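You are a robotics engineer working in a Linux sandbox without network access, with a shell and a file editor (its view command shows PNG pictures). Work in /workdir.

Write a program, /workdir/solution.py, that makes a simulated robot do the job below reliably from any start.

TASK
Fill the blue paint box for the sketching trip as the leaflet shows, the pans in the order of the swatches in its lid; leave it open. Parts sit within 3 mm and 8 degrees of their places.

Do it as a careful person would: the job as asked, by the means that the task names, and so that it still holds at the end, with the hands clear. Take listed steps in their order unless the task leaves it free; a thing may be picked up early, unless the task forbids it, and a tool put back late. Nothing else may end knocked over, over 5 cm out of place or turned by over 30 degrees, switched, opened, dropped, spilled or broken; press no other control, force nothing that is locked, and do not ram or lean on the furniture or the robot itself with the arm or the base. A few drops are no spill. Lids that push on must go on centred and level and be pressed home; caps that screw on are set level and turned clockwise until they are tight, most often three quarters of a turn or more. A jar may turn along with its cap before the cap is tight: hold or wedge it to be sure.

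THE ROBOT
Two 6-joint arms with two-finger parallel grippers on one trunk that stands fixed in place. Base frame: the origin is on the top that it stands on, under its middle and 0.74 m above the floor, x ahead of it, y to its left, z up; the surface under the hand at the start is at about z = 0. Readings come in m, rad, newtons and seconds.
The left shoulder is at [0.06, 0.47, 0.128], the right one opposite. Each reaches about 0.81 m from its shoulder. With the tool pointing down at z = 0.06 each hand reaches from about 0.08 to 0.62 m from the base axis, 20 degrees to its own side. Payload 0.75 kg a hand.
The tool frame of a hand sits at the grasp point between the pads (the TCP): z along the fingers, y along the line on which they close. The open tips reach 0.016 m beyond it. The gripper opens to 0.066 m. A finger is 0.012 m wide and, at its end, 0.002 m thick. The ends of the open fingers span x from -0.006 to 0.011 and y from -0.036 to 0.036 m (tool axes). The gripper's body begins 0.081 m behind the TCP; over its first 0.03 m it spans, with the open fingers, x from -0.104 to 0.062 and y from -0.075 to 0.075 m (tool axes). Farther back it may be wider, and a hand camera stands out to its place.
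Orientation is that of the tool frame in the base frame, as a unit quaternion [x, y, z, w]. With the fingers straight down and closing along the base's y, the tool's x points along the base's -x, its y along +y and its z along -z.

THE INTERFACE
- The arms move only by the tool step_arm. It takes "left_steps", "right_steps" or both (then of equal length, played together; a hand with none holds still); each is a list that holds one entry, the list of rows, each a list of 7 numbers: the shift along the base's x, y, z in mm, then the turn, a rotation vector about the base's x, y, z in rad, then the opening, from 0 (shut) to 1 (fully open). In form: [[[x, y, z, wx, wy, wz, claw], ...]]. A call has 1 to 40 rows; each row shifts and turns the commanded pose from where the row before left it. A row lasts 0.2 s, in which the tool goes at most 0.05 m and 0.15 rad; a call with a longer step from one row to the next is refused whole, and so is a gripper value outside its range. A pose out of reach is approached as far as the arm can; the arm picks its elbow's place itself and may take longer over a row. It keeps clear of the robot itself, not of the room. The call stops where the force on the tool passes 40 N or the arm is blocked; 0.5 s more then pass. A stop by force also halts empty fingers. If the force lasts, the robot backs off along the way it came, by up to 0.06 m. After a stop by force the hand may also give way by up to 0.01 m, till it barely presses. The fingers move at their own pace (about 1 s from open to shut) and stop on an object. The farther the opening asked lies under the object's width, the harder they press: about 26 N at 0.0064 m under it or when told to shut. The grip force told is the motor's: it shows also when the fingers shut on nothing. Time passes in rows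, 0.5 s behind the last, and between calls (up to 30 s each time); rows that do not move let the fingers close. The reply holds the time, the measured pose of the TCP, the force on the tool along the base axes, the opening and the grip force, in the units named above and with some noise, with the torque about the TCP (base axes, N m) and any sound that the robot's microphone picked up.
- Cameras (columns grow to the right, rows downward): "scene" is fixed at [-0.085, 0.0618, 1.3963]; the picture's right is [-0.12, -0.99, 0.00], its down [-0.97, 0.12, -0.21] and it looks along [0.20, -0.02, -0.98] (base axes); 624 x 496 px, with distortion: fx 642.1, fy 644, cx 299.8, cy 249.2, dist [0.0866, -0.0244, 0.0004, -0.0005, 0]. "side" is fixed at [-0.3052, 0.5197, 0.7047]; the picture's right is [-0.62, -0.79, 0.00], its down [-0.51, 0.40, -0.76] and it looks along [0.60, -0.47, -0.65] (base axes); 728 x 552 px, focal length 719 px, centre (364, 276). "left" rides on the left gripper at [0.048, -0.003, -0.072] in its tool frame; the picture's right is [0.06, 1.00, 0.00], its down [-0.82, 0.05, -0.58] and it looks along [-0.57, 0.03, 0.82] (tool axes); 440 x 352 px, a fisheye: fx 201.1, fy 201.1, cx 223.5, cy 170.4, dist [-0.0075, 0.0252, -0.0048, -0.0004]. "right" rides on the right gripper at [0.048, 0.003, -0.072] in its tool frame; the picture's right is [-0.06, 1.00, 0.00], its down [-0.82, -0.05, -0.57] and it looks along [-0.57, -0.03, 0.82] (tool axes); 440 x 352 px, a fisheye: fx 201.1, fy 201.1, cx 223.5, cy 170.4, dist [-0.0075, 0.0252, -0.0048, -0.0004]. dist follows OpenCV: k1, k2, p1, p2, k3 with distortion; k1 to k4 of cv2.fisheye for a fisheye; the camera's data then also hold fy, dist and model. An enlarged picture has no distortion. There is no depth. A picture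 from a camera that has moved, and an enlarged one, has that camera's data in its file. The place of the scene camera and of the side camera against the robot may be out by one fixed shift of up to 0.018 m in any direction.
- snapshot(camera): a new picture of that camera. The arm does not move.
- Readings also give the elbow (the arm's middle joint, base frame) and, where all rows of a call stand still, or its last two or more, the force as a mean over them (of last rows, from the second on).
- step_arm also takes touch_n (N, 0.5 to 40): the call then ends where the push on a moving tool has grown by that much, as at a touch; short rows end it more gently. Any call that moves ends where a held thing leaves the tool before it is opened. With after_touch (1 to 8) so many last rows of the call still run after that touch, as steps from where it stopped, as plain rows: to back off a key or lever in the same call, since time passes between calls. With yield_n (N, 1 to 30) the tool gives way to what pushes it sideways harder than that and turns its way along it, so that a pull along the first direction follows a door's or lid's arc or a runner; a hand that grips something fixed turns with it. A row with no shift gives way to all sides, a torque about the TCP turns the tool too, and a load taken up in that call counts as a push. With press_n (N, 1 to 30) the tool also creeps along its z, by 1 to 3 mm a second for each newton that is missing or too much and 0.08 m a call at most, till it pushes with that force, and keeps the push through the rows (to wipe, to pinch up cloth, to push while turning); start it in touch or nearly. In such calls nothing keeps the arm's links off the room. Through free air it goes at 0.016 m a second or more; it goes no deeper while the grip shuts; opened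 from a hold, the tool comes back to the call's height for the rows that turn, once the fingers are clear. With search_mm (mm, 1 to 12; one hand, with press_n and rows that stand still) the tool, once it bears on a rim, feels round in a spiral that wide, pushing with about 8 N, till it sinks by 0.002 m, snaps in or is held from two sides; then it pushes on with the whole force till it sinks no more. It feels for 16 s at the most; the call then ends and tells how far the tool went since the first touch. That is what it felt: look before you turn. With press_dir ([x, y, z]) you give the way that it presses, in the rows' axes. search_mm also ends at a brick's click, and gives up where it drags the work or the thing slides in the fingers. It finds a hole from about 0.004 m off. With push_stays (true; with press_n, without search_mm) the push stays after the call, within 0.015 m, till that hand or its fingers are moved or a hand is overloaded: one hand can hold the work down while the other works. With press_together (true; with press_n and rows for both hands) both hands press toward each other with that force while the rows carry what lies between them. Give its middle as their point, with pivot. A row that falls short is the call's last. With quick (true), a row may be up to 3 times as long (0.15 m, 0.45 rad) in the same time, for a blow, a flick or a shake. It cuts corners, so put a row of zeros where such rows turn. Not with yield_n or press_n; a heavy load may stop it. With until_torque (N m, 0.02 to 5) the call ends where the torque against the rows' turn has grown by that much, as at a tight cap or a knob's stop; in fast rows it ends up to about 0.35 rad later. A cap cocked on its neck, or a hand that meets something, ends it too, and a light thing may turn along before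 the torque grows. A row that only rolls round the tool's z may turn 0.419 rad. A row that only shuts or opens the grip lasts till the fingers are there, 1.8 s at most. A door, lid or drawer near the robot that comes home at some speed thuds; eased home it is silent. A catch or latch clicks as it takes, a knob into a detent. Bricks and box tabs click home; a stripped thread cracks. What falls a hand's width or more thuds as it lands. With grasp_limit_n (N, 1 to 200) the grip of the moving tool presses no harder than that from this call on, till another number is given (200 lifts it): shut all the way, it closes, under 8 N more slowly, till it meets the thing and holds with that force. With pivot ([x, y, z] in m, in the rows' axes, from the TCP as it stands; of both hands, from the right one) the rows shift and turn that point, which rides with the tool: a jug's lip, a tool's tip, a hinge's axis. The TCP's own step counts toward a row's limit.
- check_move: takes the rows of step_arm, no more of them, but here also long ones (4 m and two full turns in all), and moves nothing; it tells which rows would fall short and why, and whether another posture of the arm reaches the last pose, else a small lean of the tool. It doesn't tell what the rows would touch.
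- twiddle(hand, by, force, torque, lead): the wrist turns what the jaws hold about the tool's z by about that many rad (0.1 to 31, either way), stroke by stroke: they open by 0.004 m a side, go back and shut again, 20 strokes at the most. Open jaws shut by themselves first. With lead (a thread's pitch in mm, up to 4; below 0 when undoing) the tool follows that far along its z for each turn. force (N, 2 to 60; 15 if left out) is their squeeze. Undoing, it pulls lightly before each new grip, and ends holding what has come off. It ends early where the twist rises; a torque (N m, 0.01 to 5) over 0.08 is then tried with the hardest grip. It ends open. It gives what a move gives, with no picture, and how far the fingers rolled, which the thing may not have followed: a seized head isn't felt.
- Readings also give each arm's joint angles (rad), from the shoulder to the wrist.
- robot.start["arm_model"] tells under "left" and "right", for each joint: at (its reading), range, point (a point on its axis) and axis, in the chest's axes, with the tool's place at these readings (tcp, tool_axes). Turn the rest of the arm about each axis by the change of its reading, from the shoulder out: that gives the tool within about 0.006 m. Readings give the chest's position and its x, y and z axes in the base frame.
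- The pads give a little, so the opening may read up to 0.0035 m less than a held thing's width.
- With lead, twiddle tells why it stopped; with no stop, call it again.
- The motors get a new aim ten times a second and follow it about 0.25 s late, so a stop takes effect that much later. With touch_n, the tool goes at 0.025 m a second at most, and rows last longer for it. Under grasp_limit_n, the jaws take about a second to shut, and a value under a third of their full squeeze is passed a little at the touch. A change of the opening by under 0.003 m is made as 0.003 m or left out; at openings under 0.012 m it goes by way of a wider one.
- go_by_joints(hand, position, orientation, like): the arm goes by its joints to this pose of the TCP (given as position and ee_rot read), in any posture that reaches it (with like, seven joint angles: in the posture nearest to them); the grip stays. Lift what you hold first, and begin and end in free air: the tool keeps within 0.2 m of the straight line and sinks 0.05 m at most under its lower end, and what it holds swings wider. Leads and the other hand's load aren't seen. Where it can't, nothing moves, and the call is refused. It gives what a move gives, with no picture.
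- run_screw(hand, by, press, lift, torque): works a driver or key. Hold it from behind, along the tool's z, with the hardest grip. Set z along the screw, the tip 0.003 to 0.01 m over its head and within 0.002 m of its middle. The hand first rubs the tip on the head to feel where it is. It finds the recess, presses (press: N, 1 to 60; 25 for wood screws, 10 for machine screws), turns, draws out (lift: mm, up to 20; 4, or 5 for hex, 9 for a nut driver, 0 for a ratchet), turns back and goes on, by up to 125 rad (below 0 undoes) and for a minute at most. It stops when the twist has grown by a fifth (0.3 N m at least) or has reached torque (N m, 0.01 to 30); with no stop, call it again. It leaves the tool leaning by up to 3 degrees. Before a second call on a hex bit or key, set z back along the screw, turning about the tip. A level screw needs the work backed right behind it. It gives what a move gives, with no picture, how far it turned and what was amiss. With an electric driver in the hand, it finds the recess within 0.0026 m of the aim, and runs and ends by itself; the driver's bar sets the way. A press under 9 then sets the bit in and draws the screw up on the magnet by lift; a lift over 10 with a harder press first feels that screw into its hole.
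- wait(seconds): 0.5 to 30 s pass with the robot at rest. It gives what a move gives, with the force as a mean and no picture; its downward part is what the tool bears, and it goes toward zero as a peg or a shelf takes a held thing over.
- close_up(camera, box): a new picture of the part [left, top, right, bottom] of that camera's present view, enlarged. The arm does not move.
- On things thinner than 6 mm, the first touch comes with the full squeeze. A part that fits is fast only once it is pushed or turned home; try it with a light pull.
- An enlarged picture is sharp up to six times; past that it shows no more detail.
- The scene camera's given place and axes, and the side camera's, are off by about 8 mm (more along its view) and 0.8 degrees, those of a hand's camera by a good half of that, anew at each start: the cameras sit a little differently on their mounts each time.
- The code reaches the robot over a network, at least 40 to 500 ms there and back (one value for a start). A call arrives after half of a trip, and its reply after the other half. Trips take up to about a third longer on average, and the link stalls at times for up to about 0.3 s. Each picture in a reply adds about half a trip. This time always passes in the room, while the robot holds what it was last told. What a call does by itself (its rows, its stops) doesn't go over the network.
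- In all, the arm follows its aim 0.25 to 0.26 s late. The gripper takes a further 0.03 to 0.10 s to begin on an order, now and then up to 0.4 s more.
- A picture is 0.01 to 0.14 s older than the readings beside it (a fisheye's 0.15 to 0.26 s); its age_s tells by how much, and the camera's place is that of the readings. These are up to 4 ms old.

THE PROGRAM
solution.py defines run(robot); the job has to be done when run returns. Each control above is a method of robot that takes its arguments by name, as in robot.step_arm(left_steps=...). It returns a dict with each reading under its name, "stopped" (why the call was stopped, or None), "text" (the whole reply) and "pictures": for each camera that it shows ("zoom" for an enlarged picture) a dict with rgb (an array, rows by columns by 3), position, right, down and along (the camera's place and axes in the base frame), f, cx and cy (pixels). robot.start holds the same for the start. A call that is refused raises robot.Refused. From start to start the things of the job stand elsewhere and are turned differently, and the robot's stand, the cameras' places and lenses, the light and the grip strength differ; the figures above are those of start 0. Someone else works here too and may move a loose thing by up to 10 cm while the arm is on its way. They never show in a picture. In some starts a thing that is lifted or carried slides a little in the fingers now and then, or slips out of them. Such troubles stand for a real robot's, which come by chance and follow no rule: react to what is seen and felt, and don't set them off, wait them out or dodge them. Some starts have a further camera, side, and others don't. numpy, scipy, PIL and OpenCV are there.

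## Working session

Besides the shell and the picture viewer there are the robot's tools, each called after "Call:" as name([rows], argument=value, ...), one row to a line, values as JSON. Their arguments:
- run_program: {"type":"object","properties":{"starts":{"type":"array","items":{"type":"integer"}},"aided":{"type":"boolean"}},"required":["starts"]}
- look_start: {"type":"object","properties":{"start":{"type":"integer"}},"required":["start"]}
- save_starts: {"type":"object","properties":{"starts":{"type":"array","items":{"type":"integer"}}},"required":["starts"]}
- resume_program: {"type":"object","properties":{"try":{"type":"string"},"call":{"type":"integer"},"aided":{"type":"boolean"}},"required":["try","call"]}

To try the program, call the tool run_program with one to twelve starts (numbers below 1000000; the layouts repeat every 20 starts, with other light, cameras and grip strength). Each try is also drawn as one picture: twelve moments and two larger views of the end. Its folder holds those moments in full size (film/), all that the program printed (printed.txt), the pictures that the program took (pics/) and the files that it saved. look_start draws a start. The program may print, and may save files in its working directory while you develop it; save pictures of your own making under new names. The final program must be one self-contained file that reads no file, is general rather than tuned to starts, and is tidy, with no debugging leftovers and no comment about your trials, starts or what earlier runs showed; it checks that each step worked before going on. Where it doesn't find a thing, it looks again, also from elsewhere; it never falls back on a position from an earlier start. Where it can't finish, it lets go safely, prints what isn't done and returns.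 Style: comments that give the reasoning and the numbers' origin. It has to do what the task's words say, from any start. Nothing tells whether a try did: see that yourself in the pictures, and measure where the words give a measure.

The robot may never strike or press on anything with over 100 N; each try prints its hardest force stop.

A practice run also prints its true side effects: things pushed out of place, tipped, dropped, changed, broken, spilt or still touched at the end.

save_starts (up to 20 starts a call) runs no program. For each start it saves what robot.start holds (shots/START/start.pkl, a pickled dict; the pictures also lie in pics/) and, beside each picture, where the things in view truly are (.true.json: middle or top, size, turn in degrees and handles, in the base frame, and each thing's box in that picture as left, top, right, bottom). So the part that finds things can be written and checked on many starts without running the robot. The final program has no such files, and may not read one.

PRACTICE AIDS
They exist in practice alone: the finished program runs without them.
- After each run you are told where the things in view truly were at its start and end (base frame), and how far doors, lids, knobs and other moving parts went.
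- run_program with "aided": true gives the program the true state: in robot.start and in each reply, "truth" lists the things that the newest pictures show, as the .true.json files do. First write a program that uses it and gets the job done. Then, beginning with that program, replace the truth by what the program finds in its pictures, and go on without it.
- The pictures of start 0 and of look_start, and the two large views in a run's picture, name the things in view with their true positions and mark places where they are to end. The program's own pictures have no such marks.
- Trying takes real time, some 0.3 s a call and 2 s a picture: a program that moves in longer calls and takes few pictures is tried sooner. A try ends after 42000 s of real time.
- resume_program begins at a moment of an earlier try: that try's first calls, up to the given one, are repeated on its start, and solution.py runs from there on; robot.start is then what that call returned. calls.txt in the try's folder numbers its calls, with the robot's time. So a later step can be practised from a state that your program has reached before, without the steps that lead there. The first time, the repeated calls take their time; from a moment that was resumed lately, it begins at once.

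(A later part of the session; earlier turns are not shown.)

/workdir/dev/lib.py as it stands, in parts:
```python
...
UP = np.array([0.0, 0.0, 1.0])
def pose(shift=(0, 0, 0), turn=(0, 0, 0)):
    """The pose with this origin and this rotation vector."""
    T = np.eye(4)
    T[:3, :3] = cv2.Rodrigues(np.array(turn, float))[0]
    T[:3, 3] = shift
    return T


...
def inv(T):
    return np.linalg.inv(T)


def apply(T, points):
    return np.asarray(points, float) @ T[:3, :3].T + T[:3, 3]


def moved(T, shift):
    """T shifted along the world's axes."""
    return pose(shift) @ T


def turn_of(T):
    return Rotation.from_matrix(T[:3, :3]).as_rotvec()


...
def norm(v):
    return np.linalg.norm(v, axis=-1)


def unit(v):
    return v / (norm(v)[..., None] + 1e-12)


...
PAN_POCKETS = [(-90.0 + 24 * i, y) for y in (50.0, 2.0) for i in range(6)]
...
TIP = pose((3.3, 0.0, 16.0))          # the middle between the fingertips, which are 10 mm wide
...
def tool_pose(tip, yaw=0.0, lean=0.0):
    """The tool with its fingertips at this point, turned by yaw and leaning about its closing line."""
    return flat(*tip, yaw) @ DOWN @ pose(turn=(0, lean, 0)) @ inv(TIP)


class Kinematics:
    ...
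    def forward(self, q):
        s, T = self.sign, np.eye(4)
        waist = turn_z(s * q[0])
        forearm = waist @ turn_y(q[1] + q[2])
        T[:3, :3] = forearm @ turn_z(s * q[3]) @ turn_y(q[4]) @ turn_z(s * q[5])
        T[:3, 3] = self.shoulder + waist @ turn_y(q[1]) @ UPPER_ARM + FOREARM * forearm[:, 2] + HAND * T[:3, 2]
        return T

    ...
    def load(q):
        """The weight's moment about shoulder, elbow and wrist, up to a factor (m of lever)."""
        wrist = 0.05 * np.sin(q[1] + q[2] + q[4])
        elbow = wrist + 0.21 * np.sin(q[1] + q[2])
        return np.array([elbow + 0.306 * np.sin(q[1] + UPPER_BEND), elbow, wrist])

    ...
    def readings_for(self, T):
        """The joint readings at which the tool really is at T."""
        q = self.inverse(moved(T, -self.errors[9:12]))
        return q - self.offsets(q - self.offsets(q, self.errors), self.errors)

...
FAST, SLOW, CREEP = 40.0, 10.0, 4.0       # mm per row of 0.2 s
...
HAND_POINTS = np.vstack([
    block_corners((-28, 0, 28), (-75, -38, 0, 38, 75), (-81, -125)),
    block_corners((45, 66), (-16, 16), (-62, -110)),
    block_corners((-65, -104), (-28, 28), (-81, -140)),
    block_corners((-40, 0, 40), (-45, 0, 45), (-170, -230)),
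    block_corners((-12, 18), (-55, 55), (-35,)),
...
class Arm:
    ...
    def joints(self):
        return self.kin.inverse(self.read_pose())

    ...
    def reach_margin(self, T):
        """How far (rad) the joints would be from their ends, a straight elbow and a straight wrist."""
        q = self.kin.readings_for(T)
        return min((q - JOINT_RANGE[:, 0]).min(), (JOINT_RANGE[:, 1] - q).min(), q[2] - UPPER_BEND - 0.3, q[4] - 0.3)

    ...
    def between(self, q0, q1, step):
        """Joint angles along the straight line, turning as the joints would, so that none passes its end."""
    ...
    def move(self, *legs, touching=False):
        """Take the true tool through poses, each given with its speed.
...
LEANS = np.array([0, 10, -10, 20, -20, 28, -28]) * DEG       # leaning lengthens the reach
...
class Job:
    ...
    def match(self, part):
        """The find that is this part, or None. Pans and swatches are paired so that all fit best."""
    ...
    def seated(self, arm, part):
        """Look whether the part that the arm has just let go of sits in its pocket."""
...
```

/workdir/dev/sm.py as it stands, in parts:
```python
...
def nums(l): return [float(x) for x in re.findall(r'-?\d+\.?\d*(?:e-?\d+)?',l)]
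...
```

```bash
cd /workdir && cat src/60_* src/70_*; cat build.py dev/dbg.py dev/sm.py dev/pb.py dev/look.py dev/ed.py dev/viz.py
```

```text
# ---------------------------------------------------------------------------
# Moving one arm, and looking with its camera.
# ---------------------------------------------------------------------------

FULL_OPENING = 66.0
FINGER_GAP = 4.5       # between an open finger and a part: twice what the arm lands off at worst
FAST, SLOW, CREEP = 40.0, 10.0, 4.0       # mm per row of 0.2 s


class Trouble(Exception):
    """A step didn't work out; the caller decides how to go on."""


# Points on the gripper, in the tool's frame: the rail, the camera, the bracket opposite, the wrist.
HAND_POINTS = np.vstack([
    block_corners((-28, 0, 28), (-75, -38, 0, 38, 75), (-81, -125)),
    block_corners((45, 66), (-16, 16), (-62, -110)),
    block_corners((-65, -104), (-28, 28), (-81, -140)),
    block_corners((-40, 0, 40), (-45, 0, 45), (-170, -230)),
    block_corners((-12, 18), (-55, 55), (-35,)),
])


def fingertip_points(opening):
    """Points on the outside of both fingers' last 15 mm, in the tool's frame."""
    return np.array([(x, side * (opening / 2 + y), z) for z, y in ((16, 2.5), (11, 5.5), (6, 8.5), (1, 11.5))
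                     for x in (-3, 3.3, 10) for side in (-1, 1)])


def finger_corners(opening, side):
    """A hull round one finger in the tool's frame: a wedge from the tip back to the rail."""
    sections = ((16, (-2, 9), 2.5), (-6, (-6, 13), 16), (-30, (-11, 18), 36), (-62, (-18, 24), 36))
    return np.array([(x, side * (opening / 2 + y), z) for z, xs, thick in sections for x in xs for y in (0, thick)])


def fingertip_edges(opening):
    """The outline of the fingers' inner faces toward the tip, where the camera sees past them."""
    end, flank = np.array([1.0, 0, 0]), unit(np.array([-0.178, 0, -1.0]))
    rows = []
    for y in (-opening / 2, opening / 2):
        corner = np.array([-1.7, y, 16.0])
        rows += [[corner + s * end, end, UP] for s in np.linspace(1, 9, 12)]
        rows += [[corner + s * flank, flank, -end] for s in np.linspace(2, 30, 20)]
    return np.array(rows)


class Arm:
    """The joints are soft and stick: each follows its command only beyond a dead band.

    So every move starts from the readings, and where a joint turns round, the command
    first crosses that band.
    """

    def __init__(self, robot, side):
        self.robot, self.side, self.reply = robot, side, robot.start
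        self.lens = View(robot.start["pictures"][side])
        self.kin = Kinematics(side, inv(self.read_pose()) @ self.lens.told)
        self.way = np.zeros(6)              # the direction in which each joint last moved
        self.goal = self.joints()           # where the last move should have ended
        self.asked_opening = FULL_OPENING
        self.held = self.hold = None        # the shape between the fingers, and the tool's pose in its frame

    def read_pose(self):
        return pose(1000 * np.array(self.reply[self.side + "_position"]),
                    Rotation.from_quat(self.reply[self.side + "_ee_rot"]).as_rotvec())

    def joints(self):
        return self.kin.inverse(self.read_pose())

    def tool(self):
        return self.kin.true_tool(self.joints())

    def opening(self):
        return 1000 * self.reply[self.side + "_gripper_width"]

    def reach_margin(self, T):
        """How far (rad) the joints would be from their ends, a straight elbow and a straight wrist."""
        q = self.kin.readings_for(T)
        return min((q - JOINT_RANGE[:, 0]).min(), (JOINT_RANGE[:, 1] - q).min(), q[2] - UPPER_BEND - 0.3, q[4] - 0.3)

    def command_for(self, q, way):
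        """The command under which the joints come to rest at q, having moved in these directions.

        The bands' half widths were measured by rocking each joint. The shoulder's grows
        with its load, and gravity shifts it by about its own half width.
        """
        band = np.array([0.0025, 0.001 + 0.034 * abs(self.kin.load(q)[0]), 0.0055, 0.0028, 0.0022, 0.0028])
        return self.kin.forward(q + (way - np.eye(6)[1]) * band)

    def between(self, q0, q1, step):
        """Joint angles along the straight line, turning as the joints would, so that none passes its end."""
        p0, p1 = self.kin.forward(q0)[:3, 3], self.kin.forward(q1)[:3, 3]
        count = int(max(norm(p1 - p0) / step, abs(q1 - q0).max() / (step / 300))) + 1
        path = []
        for s in np.arange(1, count) / count:
            T = self.kin.forward(q0 + s * (q1 - q0))
            T[:3, 3] = p0 + s * (p1 - p0)
            path.append(self.kin.inverse(T))
        return path + [q1]

    def send(self, rows, **options):
        rows = [[*map(float, row), self.asked_opening / FULL_OPENING] for row in rows]
        for first in range(0, len(rows), 40):
            self.reply = self.robot.step_arm(**{self.side + "_steps": [rows[first:first + 40]]}, **options)
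            if self.reply["stopped"]:
                raise Trouble(f"the {self.side} arm was stopped: {self.reply['stopped']}")

    def move(self, *legs, touching=False):
        """Take the true tool through poses, each given with its speed.

        While it touches something, it goes on from its last goal, so that the push doesn't pile up.
        """
        q = self.goal if touching else self.joints()
        command, rows = self.command_for(q, self.way), []
        for T, step in legs:
            for q_next in self.between(q, self.kin.readings_for(T), step):
                self.way = np.where(abs(q_next - q) > 5e-4, np.sign(q_next - q), self.way)
                q, before, command = q_next, command, self.command_for(q_next, self.way)
                row = np.r_[command[:3, 3] - before[:3, 3], turn_of(command @ inv(before))]
                pieces = int(max(norm(row[:3]) / 49, norm(row[3:]) / 0.148)) + 1
                rows += [row / pieces] * pieces
            if step > SLOW:
                rows.append(np.zeros(6))       # or the lagging arm would cut the corner
        self.goal = q
        self.send(rows)

    def miss(self, T):
        """How far the fingertips are from where T has them."""
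        return (self.tool() @ TIP - T @ TIP)[:3, 3]

    def descend(self, T, heights):
        """Come down over T in stages. Joints that keep turning one way follow best, and each stage corrects the last."""
        for height in heights:
            self.move((moved(T, UP * height), CREEP))

    def open_to(self, opening):
        self.asked_opening = min(opening, FULL_OPENING)
        self.send([np.zeros(6)])

    def grip(self, shape, T):
        """Close on the part that lies at T; the fingers push it to their middle."""
        self.asked_opening = 0.0
        self.send([np.zeros(6)] * 2, grasp_limit_n=shape.force)
        self.held, self.hold = shape, inv(T) @ self.tool()
        self.hold = self.hold @ pose((0, inv(self.hold)[1, 3], 0))

    def holds(self):
        """Whether the opening fits the part. Sponge gives by up to a quarter."""
        return self.held is not None and 0.7 < self.opening() / self.held.width(self.hold) < 1.1

    def held_pose(self):
        return self.tool() @ inv(self.hold)

    def held_size(self):
        size = list(self.held.size)
        across = np.argmax(abs(self.hold[:2, 1]))
        size[across] = min(size[across], self.opening() + 0.5)
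        return size

    def release(self):
        self.open_to(self.held.width(self.hold) + 2 * FINGER_GAP)
        self.held = None

    def look(self, points=None, margin=6):
        """The hand camera's whole picture, or the part of it round these world points, enlarged."""
        if points is None:
            picture = self.robot.snapshot(camera=self.side)["pictures"][self.side]
        else:
            self.lens.camera = self.tool() @ self.kin.mount()
            # Enlarged pictures have a plain lens, which stretches too much beyond this range.
            pixels = np.clip(self.lens.project(points), (90, 15), (355, 260))
            box = np.r_[pixels.min(0) - margin, pixels.max(0) + margin]
            picture = self.robot.close_up(camera=self.side, box=box.tolist())["pictures"]["zoom"]
        view = View(picture)
        view.joints = self.kin.inverse(view.told @ inv(self.kin.told_mount))
        view.tool = self.kin.true_tool(view.joints)
        view.camera = view.tool @ self.kin.mount()
        for side in (-1, 1):
            view.hide(apply(view.tool, finger_corners(self.opening(), side)))
        return view

    def find_fingertips(self):
        """Learn where the camera sits from where the open fingers are in its picture."""
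        edges = fingertip_edges(self.opening())
        view = self.look(apply(self.tool(), edges[:, 0]), margin=22)
        view.hidden[:] = 0
        light = cv2.GaussianBlur(view.rgb, (0, 0), 0.8).max(2)
        black = np.percentile(light, 8) + 10
        image = np.clip(light / black, 1.2, 2.4) / 0.4
        fit = fit_edges(view, image, edges, view.tool, view.tool, [6, 4, 8] + [1e-4] * 3, (40, 25, 12, 6, 3, 2))
        if fit.share > 0.6:
            self.kin.seen_mount = inv(fit.pose) @ view.camera
        return fit.share > 0.6
# ---------------------------------------------------------------------------
# The room: where the box is, what lies on the table, and what stands in the
# arms' way. The world's frame is that of the scene camera, levelled on the box.
# ---------------------------------------------------------------------------

LEAFLET_SIZE, LEAFLET_LEAN = (420.0, 297.0), 29 * DEG       # an A3 sheet on a stand behind the lid
LEAFLET_SLOPE = np.array([0, np.sin(LEAFLET_LEAN), np.cos(LEAFLET_LEAN)])
LEAFLET_CORNERS = [(x * LEAFLET_SIZE[0], 0, 0) + s * LEAFLET_SIZE[1] * LEAFLET_SLOPE
                   for x in (-0.5, 0.5) for s in (0, 1)]


def find_leaflet(view, box):
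    """The middle of the leaflet's foot, with the box's axes: it is greyer than the table and the wall."""
    x, half = np.array([1.0, 0, 0]), LEAFLET_SIZE[0] / 2
    foot = [[s * x, x, LEAFLET_SLOPE] for s in np.linspace(5 - half, half - 5, 80)]
    sides = [[side * half * x + s * LEAFLET_SLOPE, LEAFLET_SLOPE, -side * x]
             for side in (-1, 1) for s in np.linspace(5, 180, 30)]
    rgb = cv2.GaussianBlur(view.rgb, (0, 0), 0.7)
    rgb *= WOOD / wood_colour(view.from_above(np.arange(50, 500, 5.0), np.arange(-400, 400, 5.0), 0)[0])
    grey = np.clip((rgb[..., 2] + 10) / (rgb[..., 0] + 10), 0.55, 0.8) / 0.1
    view.hide(apply(box, block_corners(*BOX_OUTLINE, (-BOX_TOP, 2))), 2)
    nearest = box @ pose((0, BOX_OUTLINE[1][1], -BOX_TOP))
    fits = [fit_edges(view, grey, np.array(foot + sides), nearest @ pose((dx, dy, 0)), nearest,
                      [80, 80, 0.1, 1e-3, 1e-3, 0.2], (20, 20, 10, 5, 2))
            for dx in (-50, 0, 50) for dy in (20, 70)]
    best = max(fits, key=lambda fit: fit.count)
    return best.pose if best.share > 0.5 else nearest


class Part:
    """One step of the leaflet."""

    def __init__(self, name, shape, pocket):
        self.name, self.shape, self.swatch = name, shape, None
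        self.mouth = pose((*pocket, 0.0))       # in the box's frame
        self.seat = moved(self.mouth, -UP * shape.depth)
        self.placed = False

    def entering(self, corner, height, shift, tilt=1.0):
        """Its pose in the box's frame with one corner low, at this height and shifted toward that corner."""
        slope = tilt * np.array(corner) * self.shape.slope()
        T = pose(turn=(-slope[1], slope[0], 0))
        lowest = apply(T, self.shape.foot())[:, 2].min()
        return self.mouth @ moved(T, (*(shift * np.array(corner)), height - lowest))


def leaflet_steps():
    parts = [Part(f"paint pan {i + 1}", PAN, pocket) for i, pocket in enumerate(PAN_POCKETS)]
    parts += [Part(f"water cup {i + 1}", CUP, pocket) for i, pocket in enumerate(CUP_POCKETS)]
    return parts + [Part(shape.name, shape, pocket) for shape, pocket in (
        (BLOCK, BLOCK_POCKET), (ERASER, ERASER_POCKET), (PEN, PEN_POCKET), (BRUSH, BRUSH_POCKET))]


class Room:
    def __init__(self, robot):
        self.robot = robot
        self.camera = self.box = self.leaflet = None
        self.whole_view = self.box_view = None
        self.parts = leaflet_steps()
        self.origin = np.zeros(3)       # the robot's own
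        self.finds = []                 # loose things that look like parts
        self.mistakes = []              # finds that a closer look didn't bear out

    def clearance(self, points):
        """How far the nearest of these points is from the leaflet, the wall, the mast and the arms' bases."""
        x, y, z = apply(inv(self.leaflet), points).T
        sheet = np.maximum(abs(x) - LEAFLET_SIZE[0] / 2, z * LEAFLET_SLOPE[1] - y * LEAFLET_SLOPE[2])
        wall = LEAFLET_SIZE[1] * LEAFLET_SLOPE[1] - y       # no nearer than the top of the leaning sheet
        x, y, z = (points - self.origin).T
        # The mast leans back from a foot; each arm stands on a turret on a low plate.
        mast = np.minimum(np.hypot(x + 0.25 * (z - 70), y) - 20, np.maximum(np.hypot(x, y) - 48, z - 110))
        out = np.hypot(x - 60, abs(y) - 470)
        bases = np.minimum(np.maximum(out - 60, z - 170), np.maximum(out - 105, z - 20))
        return min(sheet.min(), wall.min(), mast.min(), bases.min())

    def case(self):
        return Find(Case(), self.box @ Case.place)

    def box_distance(self, points):
        """How far points are from the box and its lid as seen from above, below zero on them."""
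        return self.case().distance(points * (1, 1, 0) - UP * 1e3)

    def waiting(self, shape=None):
        return [part for part in self.parts if not part.placed and shape in (None, part.shape)]

    def placed_things(self):
        return [Find(part.shape, self.box @ part.seat) for part in self.parts if part.placed]

    def box_edges(self):
        """Where the insert's top borders on something darker: at its rim and at the empty pockets."""
        pockets = [shifted(part.shape.pocket_edges(), part.mouth[:3, 3]) for part in self.waiting()]
        return np.vstack([inward(INSERT_RIM), *pockets])

    def look(self, points=None):
        """The scene camera's whole picture, or the part round these world points, enlarged."""
        if points is None:
            return View(self.robot.snapshot(camera="scene")["pictures"]["scene"], self.camera)
        pixels = np.clip(self.whole_view.project(points), 0, self.whole_view.hidden.shape[::-1])
        if np.ptp(pixels, axis=0).min() < 12:
            return None
        box = np.r_[pixels.min(0), pixels.max(0)].tolist()
        return View(self.robot.close_up(camera="scene", box=box)["pictures"]["zoom"], self.camera)

    def find_box(self):
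        """Find the box from above. The first time, it also shows how the scene camera is really tilted."""
        first = self.camera is None
        # Full, it is hard to tell from the leaflet behind its lid; but it won't have been turned round.
        angles = np.arange(0, 360, 3) * DEG if first else yaw_of(self.box) + np.arange(-90, 90, 3) * DEG
        for _ in range(3):
            whole = self.whole_view = self.look()
            guess = search_box(whole, np.arange(-100, 700, 4.0), np.arange(-450, 450, 4.0), angles)
            view = self.look(apply(guess, block_corners((-130, 130), (-95, 245), (0,))))
            spread = [20, 20, 25, 0.015, 0.015, 0.05] if first else [20, 20, 0.1, 1e-3, 1e-3, 0.05]
            fit = rough_box(view, self.box_edges(), guess, spread, (24, 12, 6)) if view else Fit(guess)
            note("find_box", round(fit.share, 2), fit.count, twist_of(fit.pose))  #DBG
            if fit.share > 0.3:
                self.box, self.box_view = upright(fit.pose, BOX_TOP), view
                if first:
                    self.camera = whole.camera = view.camera = self.box @ inv(fit.pose) @ view.camera
                    self.leaflet = find_leaflet(whole, self.box)
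                return
        raise Trouble("the paint box can't be seen")

    def read_swatches(self):
        """The colours in the lid, row by row from the left, are those of the pans."""
        view = self.box_view
        for part, centre in zip(self.parts, SWATCHES):
            part.swatch = np.median(view.colours(apply(self.box, centre + PATCH)), 0) * WOOD / wood_colour(view.rgb)

    def gather(self, view, centre, radius):
        """Add what this view shows on the table to the finds; of two in one place, the clearer stays."""
        view.hide(apply(self.leaflet, LEAFLET_CORNERS))       # it shows pictures of all the parts
        for find in spot(view, filter(self.waiting, SHAPES), centre, radius):
            point = find.pose[:3, 3]
            if self.box_distance(point) < 0 or self.clearance(point[None]) < 0:
                continue
            if any(find.repeats(other, 6) for other in self.mistakes):
                continue
            twins = [other for other in self.finds if find.repeats(other, 18)]
            if all(find.score > other.score for other in twins):
                self.finds = [other for other in self.finds if other not in twins] + [find]

    def survey(self):
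        """Look for the missing parts all over the table, in enlarged pictures from above."""
        self.finds = []
        for x in (50, 290, 530):
            for y in (-420, -140, 140, 420):
                view = self.look(block_corners((x - 160, x + 160), (y - 180, y + 180), (0,)))
                if view:
                    self.gather(view, (x, y), 220)

    def bare_places(self, radius):
        """Points of the table with nothing but wood within this radius, nearest to the box's front first."""
        xs, ys = np.arange(40, 560, 4.0), np.arange(-420, 420, 4.0)
        rgb, seen = self.whole_view.from_above(xs, ys, 0.0)
        wooden = seen & (norm(tint(rgb) - tint(wood_colour(rgb))) < 0.09)
        rows, columns = np.nonzero(4 * cv2.distanceTransform(wooden.astype(np.uint8), cv2.DIST_L2, 3)[::6, ::6] > radius)
        points = np.c_[xs[6 * columns], ys[6 * rows], 0 * rows]
        free = self.box_distance(points) > radius
        for find in self.finds:
            free &= find.distance(points) > radius
        return sorted(points[free], key=lambda point: norm(point - apply(self.box, (0, -100, 0))))
import sys,glob
s=''.join(open(f).read().rstrip('\n')+'\n\n\n' for f in sorted(glob.glob('/workdir/src/[0-9]*.py'))).rstrip('\n')+'\n'
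clean=''.join(l for l in s.splitlines(True) if '#DBG' not in l)
open('/workdir/dev/lib.py','w').write(clean)
if sys.argv[1:]==['-']: open('/workdir/solution.py','w').write(clean)
elif len(sys.argv)>1:
    for f in sys.argv[1:]: s+='\n\n'+open(f).read()
    open('/workdir/solution.py','w').write(s)
import pickle as _pk
np.set_printoptions(precision=2, suppress=True, linewidth=200)
_LOG = open('notes.txt', 'w')
def note(*a):
    print(*a, file=_LOG, flush=True)
_KEPT = []
def keep(tag, **k):
    k = dict(k)
    for n, v in k.items():
        if isinstance(v, View):
            d = dict(v.__dict__); d['rgb'] = v.rgb.astype(np.uint8); k[n] = ('view', d)
    with open('kept.pkl', 'ab') as f: _pk.dump((tag, k), f)
DG = np.array([1, 1, 1, 57.3, 57.3, 57.3])
# one line per attempt: usage sm.py run [all]
import sys,re
def blocks(run):
    B=[]
    for l in open(f'/workdir/runs/{run}/notes.txt'):
        l=l.rstrip()
        if re.match(r'(paint pan|water cup|blotting|eraser|pen|brush)',l): B.append([l])
        elif B: B[-1].append(l)
    return B
def nums(l): return [float(x) for x in re.findall(r'-?\d+\.?\d*(?:e-?\d+)?',l)]
if __name__=='__main__':
  for run in [a for a in sys.argv[1:] if a!='all']:
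    print('==',run); out=[]
    for b in blocks(run):
        s=b[0].replace('paint pan ','P').replace('water cup ','C').replace('blotting ',''); odd=False
        for l in b[1:]:
            t=l.split()[0]; n=nums(l)
            if t=='plan': s+=' '+l.split()[1][0]+('!' if 'inf' in l else '')
            if t=='inspect' and n[0]<.7: s+=f' insp{n[0]}'; odd=True
            if t=='hold' and (n[0]<.7 or max(map(abs,n[2:5]))>2 or max(map(abs,n[5:8]))>3): s+=f' hold{n[0]}{n[2:8]}'; odd=True
            if t=='box' and (n[0]<.7 or max(map(abs,n[2:5]))>2.5): s+=f' box{n[0]}/{n[1]:.0f}{n[2:5]}'; odd=True
            if t=='above': s+=' I'
            if t=='TROUBLE': s+=' TROUBLE '+l[8:60]; odd=True
            if t=='seated' and (n[0]<.7 or max(map(abs,n[2:5]))>1.8 or max(map(abs,n[5:8]))>3.5): s+=f' seated{n[0]}{n[2:8]}'; odd=True
        if s.count(' I')!=1: odd=True
        if odd or 'all' in sys.argv: print('  ',s[:330])
import sys
from sm import blocks
run,name=sys.argv[1:3]; n=int(sys.argv[3]) if len(sys.argv)>3 else 999; which=int(sys.argv[4]) if len(sys.argv)>4 else 0
B=[b for b in blocks(run) if b[0]==name]
print('\n'.join(l.strip()[:120] for l in B[which] if not l.strip().startswith(('match','find ')))[:n*60])
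# usage: look.py run idx idx ...   |  look.py run  (lists)
from viz import *
import sys
S={s.name:s for s in SHAPES}
def draw(k):
    v=k['view']; im=np.clip(v.rgb,0,255).astype(np.uint8).copy()
    if 'F' in k:
        if k['tag']=='box': im=show_fit(v,k['F'],k["E"],None,3,1,3)
        else:
            sh=S[k['name']]; im=show_fit(v,k['F'],lambda e:sh.edges(e,k.get("size",sh.size)),sh.image(v),4,1,3)
    cv2.putText(im,f"{k['tag']} {k.get('name','')}",(4,14),0,.5,(0,255,0),1); return im
if __name__=='__main__':
    K=kept(sys.argv[1])
    if len(sys.argv)==2: print('; '.join(f"{i} {k['tag']} {k.get('name','')}" for i,k in enumerate(K)))
    else: mont([draw(K[int(i)]) for i in sys.argv[2:]],'m.png',4,.9)
def sub(f,a,b,n=1):
    f='/workdir/src/'+f; s=open(f).read(); assert s.count(a)>=1,(f,a)
    if n==1: assert s.count(a)==1,(f,a,s.count(a))
    open(f,'w').write(s.replace(a,b))
def between(f,a,b,new):
    f='/workdir/src/'+f; s=open(f).read(); i=s.index(a); j=s.index(b,i) if b else len(s)
    open(f,'w').write(s[:i]+new+s[j:])
from lib import *
from mont import mont
def show_fit(v,T,E,image=None,reach=1.5,scale=2,gain=8,base=None):
    image=paleness(v) if image is None else image
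    if callable(E): E=E(apply(inv(T),v.camera[:3,3]))
    im=cv2.resize(np.clip(v.rgb,0,255).astype(np.uint8),None,fx=scale,fy=scale,interpolation=cv2.INTER_CUBIC) if base is None else base
    if base is None:
        hm=cv2.resize(v.hidden,None,fx=scale,fy=scale,interpolation=cv2.INTER_NEAREST); c,_=cv2.findContours(hm,cv2.RETR_LIST,cv2.CHAIN_APPROX_SIMPLE); cv2.drawContours(im,c,-1,(255,0,255),1)
    P,F,A,W,n=find_edges(v,image,T,E,reach); px=v.project(apply(T,P)); m=((F-px)*A).sum(1)
    sc=lambda p:tuple(np.rint((p+.5)*scale-.5).astype(int).tolist())
    for p in v.project(apply(T,E[:,0])):
        if abs(p).max()<2000: cv2.circle(im,sc(p),0,(255,0,0),-1)
    for p,a,r in zip(px,A,m): cv2.line(im,sc(p),sc(p+a*r*gain),(0,160,0) if r>0 else (0,0,255),1)
    return im
import pickle
def kept(run):
    out=[]
    with open(f'/workdir/runs/{run}/kept.pkl','rb') as f:
        while True:
            try: tag,k=pickle.load(f)
            except EOFError: return out
            for n,v in k.items():
                if isinstance(v,tuple) and len(v)==2 and isinstance(v[0],str) and v[0]=='view':
                    o=View.__new__(View); o.__dict__.update(v[1]); o.rgb=o.rgb.astype(np.float32); k[n]=o
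            k['tag']=tag; out.append(k)
```

View /workdir/start0/pics/000_side.png

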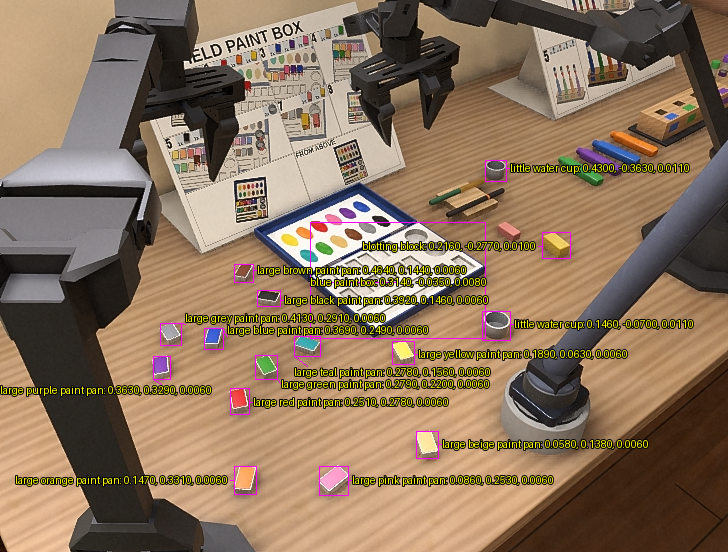

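```bash
cd /workdir && python3 dev/sm.py 014_start0 014_start6 014_start7 014_start8 | cut -c1-260; python3 dev/pb.py 014_start6 'paint pan 12' 45
```

```text
== 014_start0
   P2 l TROUBLE something is under the fingers
   P2 l TROUBLE something is under the fingers
   P2 l TROUBLE the left arm was stopped: stopped in row 19 (left ha
   P4 l hold1.0[-0.02, -0.04, -2.39, -0.11, 2.3, -0.35] I
   P5 l I hold1.0[0.27, 0.03, 2.36, -2.2, 1.75, -0.73] I
   P10 l hold1.0[-0.43, 0.17, -3.49, -0.32, 1.85, 0.07] I
   P12 l I hold1.0[0.81, 0.3, 2.83, 2.71, -6.1, -0.09] I hold1.0[0.67, 0.4, 1.31, 0.88, -4.81, 0.9] I I I r
   block r hold0.91[1.23, -0.59, -2.15, -0.21, 0.7, 0.05] I
   eraser r I box0.69/69[-0.11, -0.11, 0.03]
   pen r I seated0.78[-0.05, 0.89, 4.01, 0.21, -1.59, -0.38]
   brush r hold0.84[-2.69, 0.55, -1.63, 0.15, -2.09, -0.44] I seated0.77[-3.67, 0.24, -2.55, -0.17, 1.69, 0.57]
== 014_start6
   P9 l hold0.98[-0.37, -0.1, -3.04, -0.62, -1.12, -0.34] I
   P12 l I hold1.0[-0.62, -0.33, 1.41, -2.25, 6.53, 0.8] I hold1.0[-0.08, -0.13, 1.09, 0.01, 3.02, -0.0] I I I r
   P12 r box0.98/238[-1.68, -2.55, 0.16] I box0.99/332[-2.78, 2.43, -0.01]
   C2 r TROUBLE something is under the fingers
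   C2 r TROUBLE something is under the fingers
   C2 r TROUBLE the right arm was stopped: stopped in row 2 (right h
   block r insp0.0
   eraser r I box0.92/109[-2.66, 1.24, -0.09]
   pen r I seated0.86[-2.15, 0.3, -1.07, 0.14, 0.21, -0.49]
   brush r I seated0.79[-2.72, 0.67, -0.36, 0.11, -0.62, 0.14]
== 014_start7
   P4 l I hold1.0[-0.17, -0.48, 0.66, -1.73, 3.48, 0.35] I I I I l
   P4 l I I I I I l
   P4 l I I I I I l
   P6 l hold1.0[-0.16, 0.11, 2.12, 0.11, -0.11, -0.18] I hold1.0[0.82, -0.09, 1.4, 2.11, -5.16, 0.44] box0.98/391[1.64, -4.71, -0.21] I box0.97/322[-1.57, 4.86, -0.36] I I I r
   P6 r I box0.98/434[-4.41, 4.0, 0.16] I box0.98/439[-4.48, 4.11, 0.34] I I box0.99/449[-6.78, 6.07, 1.48] I r
   P6 r hold1.0[0.22, 0.12, 2.24, 0.32, 0.35, 0.12] I box0.61/293[0.03, 3.25, -0.15] I box0.59/265[-0.81, 0.59, 0.1] I box0.61/283[1.14, 1.94, 0.65] I r
   P7 l hold1.0[-0.05, 0.12, 3.22, -0.14, 0.22, -0.34] box0.55/252[-3.2, 0.61, 0.63] I I
   P9 l insp0.22
   P12 l I hold1.0[-0.07, -0.36, 0.94, -1.54, 3.7, 0.49] I I I I r
   P12 r I hold1.0[4.31, 0.24, 1.16, 1.25, -10.69, -1.13] I hold1.0[3.1, 0.2, 1.49, 0.91, -9.87, -0.87] I TROUBLE the right arm was stopped: stopped in row 3 (right h
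   P12 TROUBLE it can't be found
   pen r hold0.78[-4.88, 0.02, -2.74, -0.05, 1.72, 0.21] I
   brush r I hold0.87[-5.25, 0.5, -4.59, 0.22, 1.28, -0.17] I seated0.81[2.65, -0.78, 3.22, 0.1, -1.6, -0.54]
== 014_start8
   P12 l I hold1.0[-0.63, 0.42, 1.17, 2.99, 6.27, -0.7] I I I seated0.57[3.27, -0.41, 6.46, -0.3, 5.9, 0.41]
   eraser r I I
   pen r I I I seated0.93[-3.91, 0.53, -1.12, 0.27, -0.21, -0.11]
   brush r hold0.8[-3.48, 0.5, -1.6, 0.17, -1.55, -0.47] I seated0.71[-2.89, 1.31, -2.53, -0.4, 0.0, 0.16]
paint pan 12
plan left 0.96 1.91 [0.  0.  5.5 0.  0.  0. ]
inspect 1.0 90 [ 0.64  1.05  0.52  0.2   0.49 -2.04]
take miss [-0.06  0.51  1.38]
take miss [ 0.43  0.04 -0.44]
grip 29.4
way 0.95 0 (-1, -1)
hold 1.0 90 [-0.26  0.3   0.27  0.2   0.49 -0.65] 29.4
box 0.98 258 [-0.04  0.02  0.47 -0.09  0.   -0.04]
above [-2.13 -1.74] 2.5 6.9 yaw 0.22 tip 9.1
dip [ 0.12 -1.09] -3.4 0.7 yaw -0.35 tip 3.0
slide [1.51 2.01] -1.2 3.2 yaw -0.09 tip 5.3
slide [3.47 4.  ] -2.9 1.7 yaw 0.26 tip 3.8
slide [5.18 8.25] -3.1 1.5 yaw -0.55 tip 3.6
level [-0.44  6.09] -1.3 -0.8 yaw -0.33 tip 3.4
way 0.95 0 (-1, -1)
hold 1.0 90 [-0.62 -0.33  1.41 -2.25  6.53  0.8 ] 29.4
box 0.99 261 [ 0.08  0.04  0.23 -0.06 -0.01  0.02]
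above [-1.65 -2.38] 1.3 5.6 yaw -0.24 tip 6.7
dip [-2.06 -2.92] -1.9 2.5 yaw 0.37 tip 3.5
slide [1.25 1.07] -1.7 2.8 yaw 0.3 tip 3.8
slide [1.73 1.59] -0.8 4.0 yaw 0.57 tip 4.8
slide [4.8  4.66] -1.0 3.8 yaw 0.32 tip 4.6
level [-3.36  3.91] -0.4 -0.1 yaw -0.26 tip 3.0
way 1.0 0 (-1, 1)
hold 1.0 90 [-0.08 -0.13  1.09  0.01  3.02 -0.  ] 29.4
box 1.0 268 [ 0.15  0.03  0.35 -0.03 -0.   -0.03]
above [-1.06 -1.56] 1.5 5.6 yaw -0.14 tip 6.3
dip [-2.5  -2.51] -1.5 3.1 yaw 0.04 tip 3.6
slide [0.08 1.5 ] -1.7 2.9 yaw 0.13 tip 3.3
slide [1.72 0.72] -2.5 2.3 yaw -0.01 tip 2.6
slide [1.44 0.7 ] -2.5 2.4 yaw -0.26 tip 2.6
level [-1.25  1.55] -0.8 -0.6 yaw -0.24 tip 1.9
way 1.0 0 (-1, 1)
hold 1.0 90 [ 0.19  0.38  1.44  2.01  2.13 -0.45] 29.4
box 0.99 264 [-0.05 -0.04  0.28 -0.04 -0.    0.01]
above [-1.85 -2.06] 2.5 6.9 yaw 0.14 tip 6.9
dip [-3.03 -2.93] -1.9 2.8 yaw -0.3 tip 2.7
slide [-1.01 -2.  ] -2.9 1.9 yaw -0.82 tip 1.8
slide [ 0.07 -1.98] -3.1 1.7 yaw -0.74 tip 1.6
slide [ 1.28 -2.06] -2.9 2.1 yaw -0.93 tip 1.8
level [-0.35 -1.77] -0.6 -0.3 yaw -0.55 tip 1.7
way 0.95 0 (-1, -1)
hold 1.0 90 [-0.06  0.01  0.47 -0.92  0.68 -0.53] 29.4
box 0.99 260 [-0.1   0.17  0.24 -0.03 -0.02  0.03]
above [-1.45 -1.25] 1.7 6.0 yaw -0.16 tip 5.7
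dip [-2.56 -1.92] -1.9 2.4 yaw -0.18 tip 2.1
slide [ 1.74 -1.17] -1.1 3.5 yaw 0.78 tip 3.1
slide [2.93 0.16] -0.4 4.2 yaw 0.76 tip 3.8
slide [4.95 0.78] -0.5 4.1 yaw 1.01 tip 3.7
level [0.42 0.64] -0.3 -0.0 yaw 0.48 tip 1.5
plan right 0.96 1.96 [0.  0.  5.5 0.  0.  0. ]
```

```bash
cd /workdir/dev && cat > t38.py <<'E'
import sys,glob,re
from lib import *
from sm import nums
np.set_printoptions(precision=2,suppress=True,linewidth=200)
rows=[]
for f in sorted(glob.glob(f'/workdir/runs/{sys.argv[1]}_start*/notes.txt')):
    name=None; cur=None; first=True
    for l in open(f):
        t=l.split()[0] if l.split() else ''; n=nums(l)
        if t=='find_box': box=pose(n[2:5],n[5:8])
        if re.match(r'(paint pan|water cup|blotting|eraser|pen|brush)',l): name=l.strip(); k=0
        if t=='plan': side=l.split()[1]
        if t=='way': corner=np.array(n[2:4])
        if t=='above' and name.startswith('paint'):
            p=apply(box,(*PAN_POCKETS[int(name.split()[-1])-1],0)); sh=np.array([60,470 if side=='left' else -470])
            r=p[:2]-sh; d=box[:2,:2]@corner/2**.5
            k+=1; cur=dict(f=f.split('/')[-2],name=name,k=k,r=norm(r),rad=d@unit(r),tip=n[5]-n[2]-1.1,tr=[],ok=0,side=side); rows.append(cur)
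        if t in('above','dip','slide','level','again') and cur and name.startswith('paint'): cur['tr'].append((t,n))
        if t=='seated' and cur and name==cur['name']: cur['ok']=int(abs(n[4])<2.5 and n[0]>.6); cur['seat']=n[2:8]
R=[r for r in rows if r['k']==1 and r['tip']>4.3]
for lo,hi in((-1,-.6),(-.6,-.3),(-.3,0),(0,.3),(.3,1)):
  for rl,rh in((0,480),(480,900)):
    S=[r for r in R if lo<=r['rad']<hi and rl<r['r']<=rh]
    if not S: continue
    sl=np.array([next((n for t,n in r['tr'] if t=='slide'),[np.nan]*6)[:3] for r in S])
    print(lo,hi,rl,len(S),'ok',sum(r['ok'] for r in S),'slide1 mean',np.nanmean(sl,0),'sd',np.nanstd(sl,0),'nslides',np.mean([sum(t=='slide' for t,n in r['tr']) for r in S]).round(1))
S=np.array([r['seat'] for r in rows if r['ok']]); print('seated',len(S),S.mean(0),S.std(0),abs(S).max(0))
for tag in('above','dip','level'):
    A=np.array([[n for t,n in r['tr'] if t==tag][0 if tag=='dip' else -1] for r in R if r['ok']]); print(tag,A.mean(0),A.std(0))
E
python3 t38.py 014
```

```text
-1 -0.6 480 11 ok 1 slide1 mean [ 1.62  0.63 -1.64] sd [0.81 1.16 0.7 ] nslides 3.0
-0.6 -0.3 0 9 ok 8 slide1 mean [-0.35  0.14 -3.53] sd [1.04 0.36 0.57] nslides 2.0
-0.6 -0.3 480 41 ok 39 slide1 mean [ 0.11 -0.02 -3.71] sd [0.51 0.57 1.1 ] nslides 2.1
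-0.3 0 0 22 ok 19 slide1 mean [-0.63 -0.15 -3.37] sd [1.34 0.69 0.98] nslides 2.2
-0.3 0 480 55 ok 51 slide1 mean [-0.27 -0.08 -3.63] sd [0.84 0.73 0.95] nslides 1.9
0.3 1 0 2 ok 2 slide1 mean [ 0.04  0.58 -4.75] sd [0.12 0.03 0.05] nslides 1.0
0.3 1 480 7 ok 5 slide1 mean [ 1.19  0.94 -4.07] sd [1.15 0.56 0.96] nslides 1.6
seated 133 [-0.03  0.21  0.54 -0.03  0.02 -0.  ] [0.36 0.27 0.51 0.2  0.54 0.28] [0.84 0.79 2.3  1.1  2.5  1.05]
above [-1.96 -2.04  2.6   6.98 -0.03 10.13] [0.69 0.89 1.08 1.08 0.19 1.7 ]
dip [-1.91 -1.96 -1.72  2.65  0.    5.8 ] [0.76 0.8  0.75 0.74 0.2  1.48]
level [ 0.23  0.48 -4.19 -4.   -0.1   1.29] [0.68 0.6  0.8  0.81 0.2  1.1 ]
```

```bash
cd /workdir
cat > dev/exp5.py <<'E'
def run(robot):
    import pickle
    job=Job(robot); arm=job.arms[0]
    arm.move((tool_pose((260,300,120)),FAST))
    rng=np.random.default_rng(0); out=[]
    for i in range(700):
        if i%2: a=rng.uniform(-2.0,0.3); r=rng.uniform(120,260); p=(60+r*np.cos(a),470+r*np.sin(a),6)
        else: a=rng.uniform(-0.6,1.9); r=rng.uniform(70,220); p=(r*np.cos(a),r*np.sin(a),6)
        T=tool_pose(p,rng.uniform(-np.pi,np.pi),rng.choice(LEANS))
        if arm.reach_margin(T)<0.1: continue
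        q0=arm.joints(); rows=[]; before=arm.kin.forward(q0)
        path=arm.between(q0,arm.kin.readings_for(moved(T,UP*45)),120)+[arm.kin.readings_for(T)]
        for q in path:
            c=arm.kin.forward(q); rows.append([*map(float,np.r_[c[:3,3]-before[:3,3],turn_of(c@inv(before))]),1.0]); before=c
        try: r=robot.check_move(left_steps=[rows])
        except robot.Refused as e: print('refused',e); continue
        if i<8: print(len(rows),{k:v for k,v in r.items() if k!='pictures'})
        out.append((T,len(rows),r['text']))
    pickle.dump(out,open('cm.pkl','wb'))
E
python3 build.py dev/dbg.py dev/exp5.py; tail -n 4 runs/014_start0/calls.txt | cut -c1-200; grep -h TROUBLE runs/014_start*/notes.txt | sort | uniq -c | cut -c1-330
```

```text
595 1216.9 s step_arm
596 1217.3 s snapshot
597 1218.2 s close_up
598 1218.7 s close_up
      1 TROUBLE it can't be found
      6 TROUBLE something is under the fingers
      1 TROUBLE the left arm was stopped: stopped in row 17 (left hand): the arm was blocked (arm near the robot's body); the commanded pose is now the measured one
      1 TROUBLE the left arm was stopped: stopped in row 19 (left hand): the arm was blocked (arm near the robot's body); the commanded pose is now the measured one
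      1 TROUBLE the left arm was stopped: stopped in row 27 (left hand): the arm was blocked (arm near the robot's body); the commanded pose is now the measured one
      1 TROUBLE the left arm was stopped: stopped in row 3 (left hand): the held thing left the tool; the commanded pose is now the measured one
      1 TROUBLE the left arm was stopped: stopped in row 34 (left hand): the arm was blocked (arm near the robot's body); the commanded pose is now the measured one
      1 TROUBLE the left arm was stopped: stopped in row 8 (left hand): the arm was blocked (arm near the robot's body); the commanded pose is now the measured one
      1 TROUBLE the right arm was stopped: stopped in row 2 (right hand): the arm was blocked (arm near the robot's body); the commanded pose is now the measured one
      2 TROUBLE the right arm was stopped: stopped in row 3 (right hand): the force on the tool passed its limit at 40 N (the readings are from after the stop); the commanded pose is now the measured one
```

Call:
run_program(starts=[0], aided=true)

```text
start 0: the program ran to its end; ended at 225 s after 640 calls; force stops 0; side effects: none; picture: runs/015_start0/film.png
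truly, at the start (base frame, m): blue paint box middle [0.314, -0.035, 0.008], turned -89.0 degrees; large yellow paint pan middle [0.189, 0.063, 0.006], turned 73.0 degrees; large orange paint pan middle [0.147, 0.331, 0.006], turned 47.0 degrees; large red paint pan middle [0.251, 0.278, 0.006], turned 68.0 degrees; large pink paint pan middle [0.086, 0.253, 0.006], turned -174.0 degrees; large purple paint pan middle [0.363, 0.329, 0.006], turned 67.0 degrees; large blue paint pan middle [0.369, 0.249, 0.006], turned -129.0 degrees; large teal paint pan middle [0.278, 0.156, 0.006], turned 117.0 degrees; large green paint pan middle [0.279, 0.22, 0.006], turned 80.0 degrees; large beige paint pan middle [0.058, 0.138, 0.006], turned 64.0 degrees; large brown paint pan middle [0.464, 0.144, 0.006], turned -142.0 degrees; large grey paint pan middle [0.413, 0.291, 0.006], turned -94.0 degrees; large black paint pan middle [0.392, 0.146, 0.006], turned 129.0 degrees; little water cup middle [0.146, -0.07, 0.011], turned 39.0 degrees; little water cup middle [0.43, -0.363, 0.011], turned 175.0 degrees; blotting block middle [0.216, -0.277, 0.01], turned -99.0 degrees
truly, at the end (base frame, m): blue paint box middle [0.314, -0.035, 0.008], turned -89.0 degrees; large yellow paint pan middle [0.189, 0.063, 0.006], turned 73.0 degrees; large orange paint pan middle [0.147, 0.331, 0.006], turned 47.0 degrees; large red paint pan middle [0.251, 0.278, 0.006], turned 68.0 degrees; large pink paint pan middle [0.086, 0.253, 0.006], turned -174.0 degrees; large purple paint pan middle [0.363, 0.329, 0.006], turned 67.0 degrees; large blue paint pan middle [0.369, 0.249, 0.006], turned -129.0 degrees; large teal paint pan middle [0.278, 0.156, 0.006], turned 117.0 degrees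; large green paint pan middle [0.279, 0.22, 0.006], turned 80.0 degrees; large beige paint pan middle [0.058, 0.138, 0.006], turned 64.0 degrees; large brown paint pan middle [0.464, 0.144, 0.006], turned -142.0 degrees; large grey paint pan middle [0.413, 0.291, 0.006], turned -94.0 degrees; large black paint pan middle [0.392, 0.146, 0.006], turned 129.0 degrees; little water cup middle [0.146, -0.07, 0.011], turned 39.0 degrees; little water cup middle [0.43, -0.363, 0.011], turned 175.0 degrees; blotting block middle [0.216, -0.277, 0.01], turned -99.0 degrees
top_z': [0.0, 0.02]}]}
9 {'stopped': None, 'text': 'every row is in reach', 'every row is in reach': '', 'truth': [{'name': 'blue paint box', 'centre': [0.314, -0.035, 0.008], 'size': [0.22, 0.15, 0.016], 'yaw': -89.0, 'tilt': 0, 'foot_top_z': [0.0, 0.017]}, {'name': 'large yellow paint pan', 'centre': [0.189, 0.063, 0.006], 'size': [0.019, 0.03, 0.012], 'yaw': 73.0, 'tilt': 0, 'foot_top_z': [0.0, 0.012]}, {'name': 'large orange paint pan', 'centre': [0.147, 0.331, 0.006], 'size': [0.019, 0.03, 0.012], 'yaw': 47.0, 'tilt': 0, 'foot_top_z': [0.0, 0.012]}, {'name': 'large red paint pan', 'centre': [0.251, 0.278, 0.006], 'size': [0.019, 0.03, 0.012], 'yaw': 68.0, 'tilt': 0, 'foot_top_z': [0.0, 0.012]}, {'name': 'large pink paint pan', 'centre': [0.086, 0.253, 0.006], 'size': [0.019, 0.03, 0.012], 'yaw': -174.0, 'tilt': 0, 'foot_top_z': [0.0, 0.012]}, {'name': 'large purple paint pan', 'centre': [0.363, 0.329, 0.006], 'size': [0.019, 0.03, 0.012], 'yaw': 67.0, 'tilt': 0, 'foot_top_z': [0.0, 0.012]}, {'name': 'large blue paint pan', 'centre': [0.369, 0.249, 0.006], 'size': [0.019, 0.03, 0.012], 'yaw': -129.0, 'tilt': 0, 'foot_top_z': [0.0, 0.012]}, {'name': 'large teal paint pan', 'centre': [0.278, 0.156, 0.006], 'size':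 [0.019, 0.03, 0.012], 'yaw': 117.0, 'tilt': 0, 'foot_top_z': [0.0, 0.012]}, {'name': 'large green paint pan', 'centre': [0.279, 0.22, 0.006], 'size': [0.019, 0.03, 0.012], 'yaw': 80.0, 'tilt': 0, 'foot_top_z': [0.0, 0.012]}, {'name': 'large beige paint pan', 'centre': [0.058, 0.138, 0.006], 'size': [0.019, 0.03, 0.012], 'yaw': 64.0, 'tilt': 0, 'foot_top_z': [0.0, 0.012]}, {'name': 'large brown paint pan', 'centre': [0.464, 0.144, 0.006], 'size': [0.019, 0.03, 0.012], 'yaw': -142.0, 'tilt': 0, 'foot_top_z': [0.0, 0.012]}, {'name': 'large grey paint pan', 'centre': [0.413, 0.291, 0.006], 'size': [0.019, 0.03, 0.012], 'yaw': -94.0, 'tilt': 0, 'foot_top_z': [0.0, 0.012]}, {'name': 'large black paint pan', 'centre': [0.392, 0.146, 0.006], 'size': [0.019, 0.03, 0.012], 'yaw': 129.0, 'tilt': 0, 'foot_top_z': [0.0, 0.012]}, {'name': 'little water cup', 'centre': [0.146, -0.07, 0.011], 'size': [0.036, 0.036, 0.022], 'yaw': 39.0, 'tilt': 0, 'foot_top_z': [0.0, 0.022]}, {'name': 'little water cup', 'centre': [0.43, -0.363, 0.011], 'size': [0.036, 0.036, 0.022], 'yaw': 175.0, 'tilt': 0, 'foot_top_z': [0.0, 0.022]}, {'name': 'blotting block', 'centre': [0.216, -0.277, 0.01], 'size': [0.022, 0.04, 0.02], 'yaw': -99.0, 'tilt': 0, 'foot_top_z': [0.0, 0.02]}]}
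```

```bash
cd /workdir/dev && cat > t39.py <<'E'
from lib import *
import pickle,re,collections
D=pickle.load(open('/workdir/runs/015_start0/cm.pkl','rb'))
c=collections.Counter(re.sub(r'-?\d+\.?\d*','#',t)[:230] for T,n,t in D)
for k,v in c.most_common(8): print(v,k)
print([t for T,n,t in D if 'every' not in t][:2])
E
python3 t39.py
```

```text
446 every row is in reach
71 left hand would fall short: row # (row #: the arm would meet the robot's body; short by # m and # rad; no clear posture reaches the last pose from here; it does with the tool turned by [#, #, #] rad about the base axes)
55 left hand would fall short: row #, # (row #: the arm would meet the robot's body; short by # m and # rad; no clear posture reaches the last pose from here)
31 left hand would fall short: row #, # (row #: the arm would meet the robot's body; short by # m and # rad; no clear posture reaches the last pose from here; it does with the tool turned by [#, #, #] rad about the base axes)
19 left hand would fall short: row #, #, # (row #: the arm would meet the robot's body; short by # m and # rad; no clear posture reaches the last pose from here)
7 left hand would fall short: row # (row #: the arm would meet the robot's body; short by # m and # rad; no clear posture reaches the last pose from here)
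4 left hand would fall short: row #, #, # (row #: the arm would meet the robot's body; short by # m and # rad; no clear posture reaches the last pose from here; it does with the tool turned by [#, #, #] rad about the base axes)
2 left hand would fall short: row #, # (row #: the arm would meet the robot's body; short by # m and # rad; another posture of the arm reaches the last pose)
["left hand would fall short: row 9 (row 9: the arm would meet the robot's body; short by 0.023 m and 0.0 rad; no clear posture reaches the last pose from here; it does with the tool turned by [-0.262, 0.017, 0.0] rad about the base axes)", "left hand would fall short: row 4 (row 4: the arm would meet the robot's body; short by 0.029 m and 0.0 rad; no clear posture reaches the last pose from here; it does with the tool turned by [-0.192, -0.157, -0.087] rad about the base axes)"]
```

```bash
cd /workdir/dev && cat > t39.py <<'E'
from lib import *
import pickle,re,collections
D=pickle.load(open('/workdir/runs/015_start0/cm.pkl','rb'))
im=np.full((1000,1000,3),255,np.uint8)
rows=[]
for T,n,t in D:
    ok='every' in t; P=apply(T,HAND_POINTS); x,y,z=P.T
    mast = np.minimum(np.hypot(x + 0.25 * (z - 70), y) - 20, np.maximum(np.hypot(x, y) - 48, z - 110)).min()
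    out = np.hypot(x - 60, abs(y) - 470)
    bases = np.minimum(np.maximum(out - 60, z - 170), np.maximum(out - 105, z - 20)).min()
    tip=(T@TIP)[:3,3]; near=tip[1]>250 and norm(tip[:2]-(60,470))<262
    rows.append((near,ok,mast,bases))
    c=(0,160,0) if ok else (255,0,0)
    px=lambda p:(int(500-(p[1]-220)*1.6),int(700-p[0]*1.6))
    cv2.circle(im,px(tip),3,c,-1); cv2.line(im,px(tip),px(tip+T[:3,0]*10),c,1)
cv2.circle(im,px((60,470)),5,0,-1);cv2.circle(im,px((0,0)),5,0,-1)
cv2.imwrite('m.png',im[130:850,:,::-1])
R=np.array(rows)
for near,col in((1,3),(0,2)):
    S=R[R[:,0]==near]
    print([(lo,int(((S[:,col]>=lo)&(S[:,col]<lo+10)&(S[:,1]==1)).sum()),int(((S[:,col]>=lo)&(S[:,col]<lo+10)&(S[:,1]==0)).sum())) for lo in range(-30,130,10)])
E
python3 t39.py
```

```text
[(-30, 0, 13), (-20, 0, 18), (-10, 2, 19), (0, 1, 14), (10, 3, 20), (20, 11, 32), (30, 40, 10), (40, 23, 0), (50, 19, 0), (60, 22, 0), (70, 21, 0), (80, 12, 0), (90, 3, 0), (100, 4, 0), (110, 0, 0), (120, 2, 0)]
[(-30, 2, 29), (-20, 9, 10), (-10, 21, 12), (0, 28, 1), (10, 32, 0), (20, 34, 0), (30, 18, 0), (40, 16, 0), (50, 19, 0), (60, 15, 0), (70, 15, 0), (80, 15, 0), (90, 17, 0), (100, 12, 0), (110, 6, 0), (120, 8, 0)]
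```

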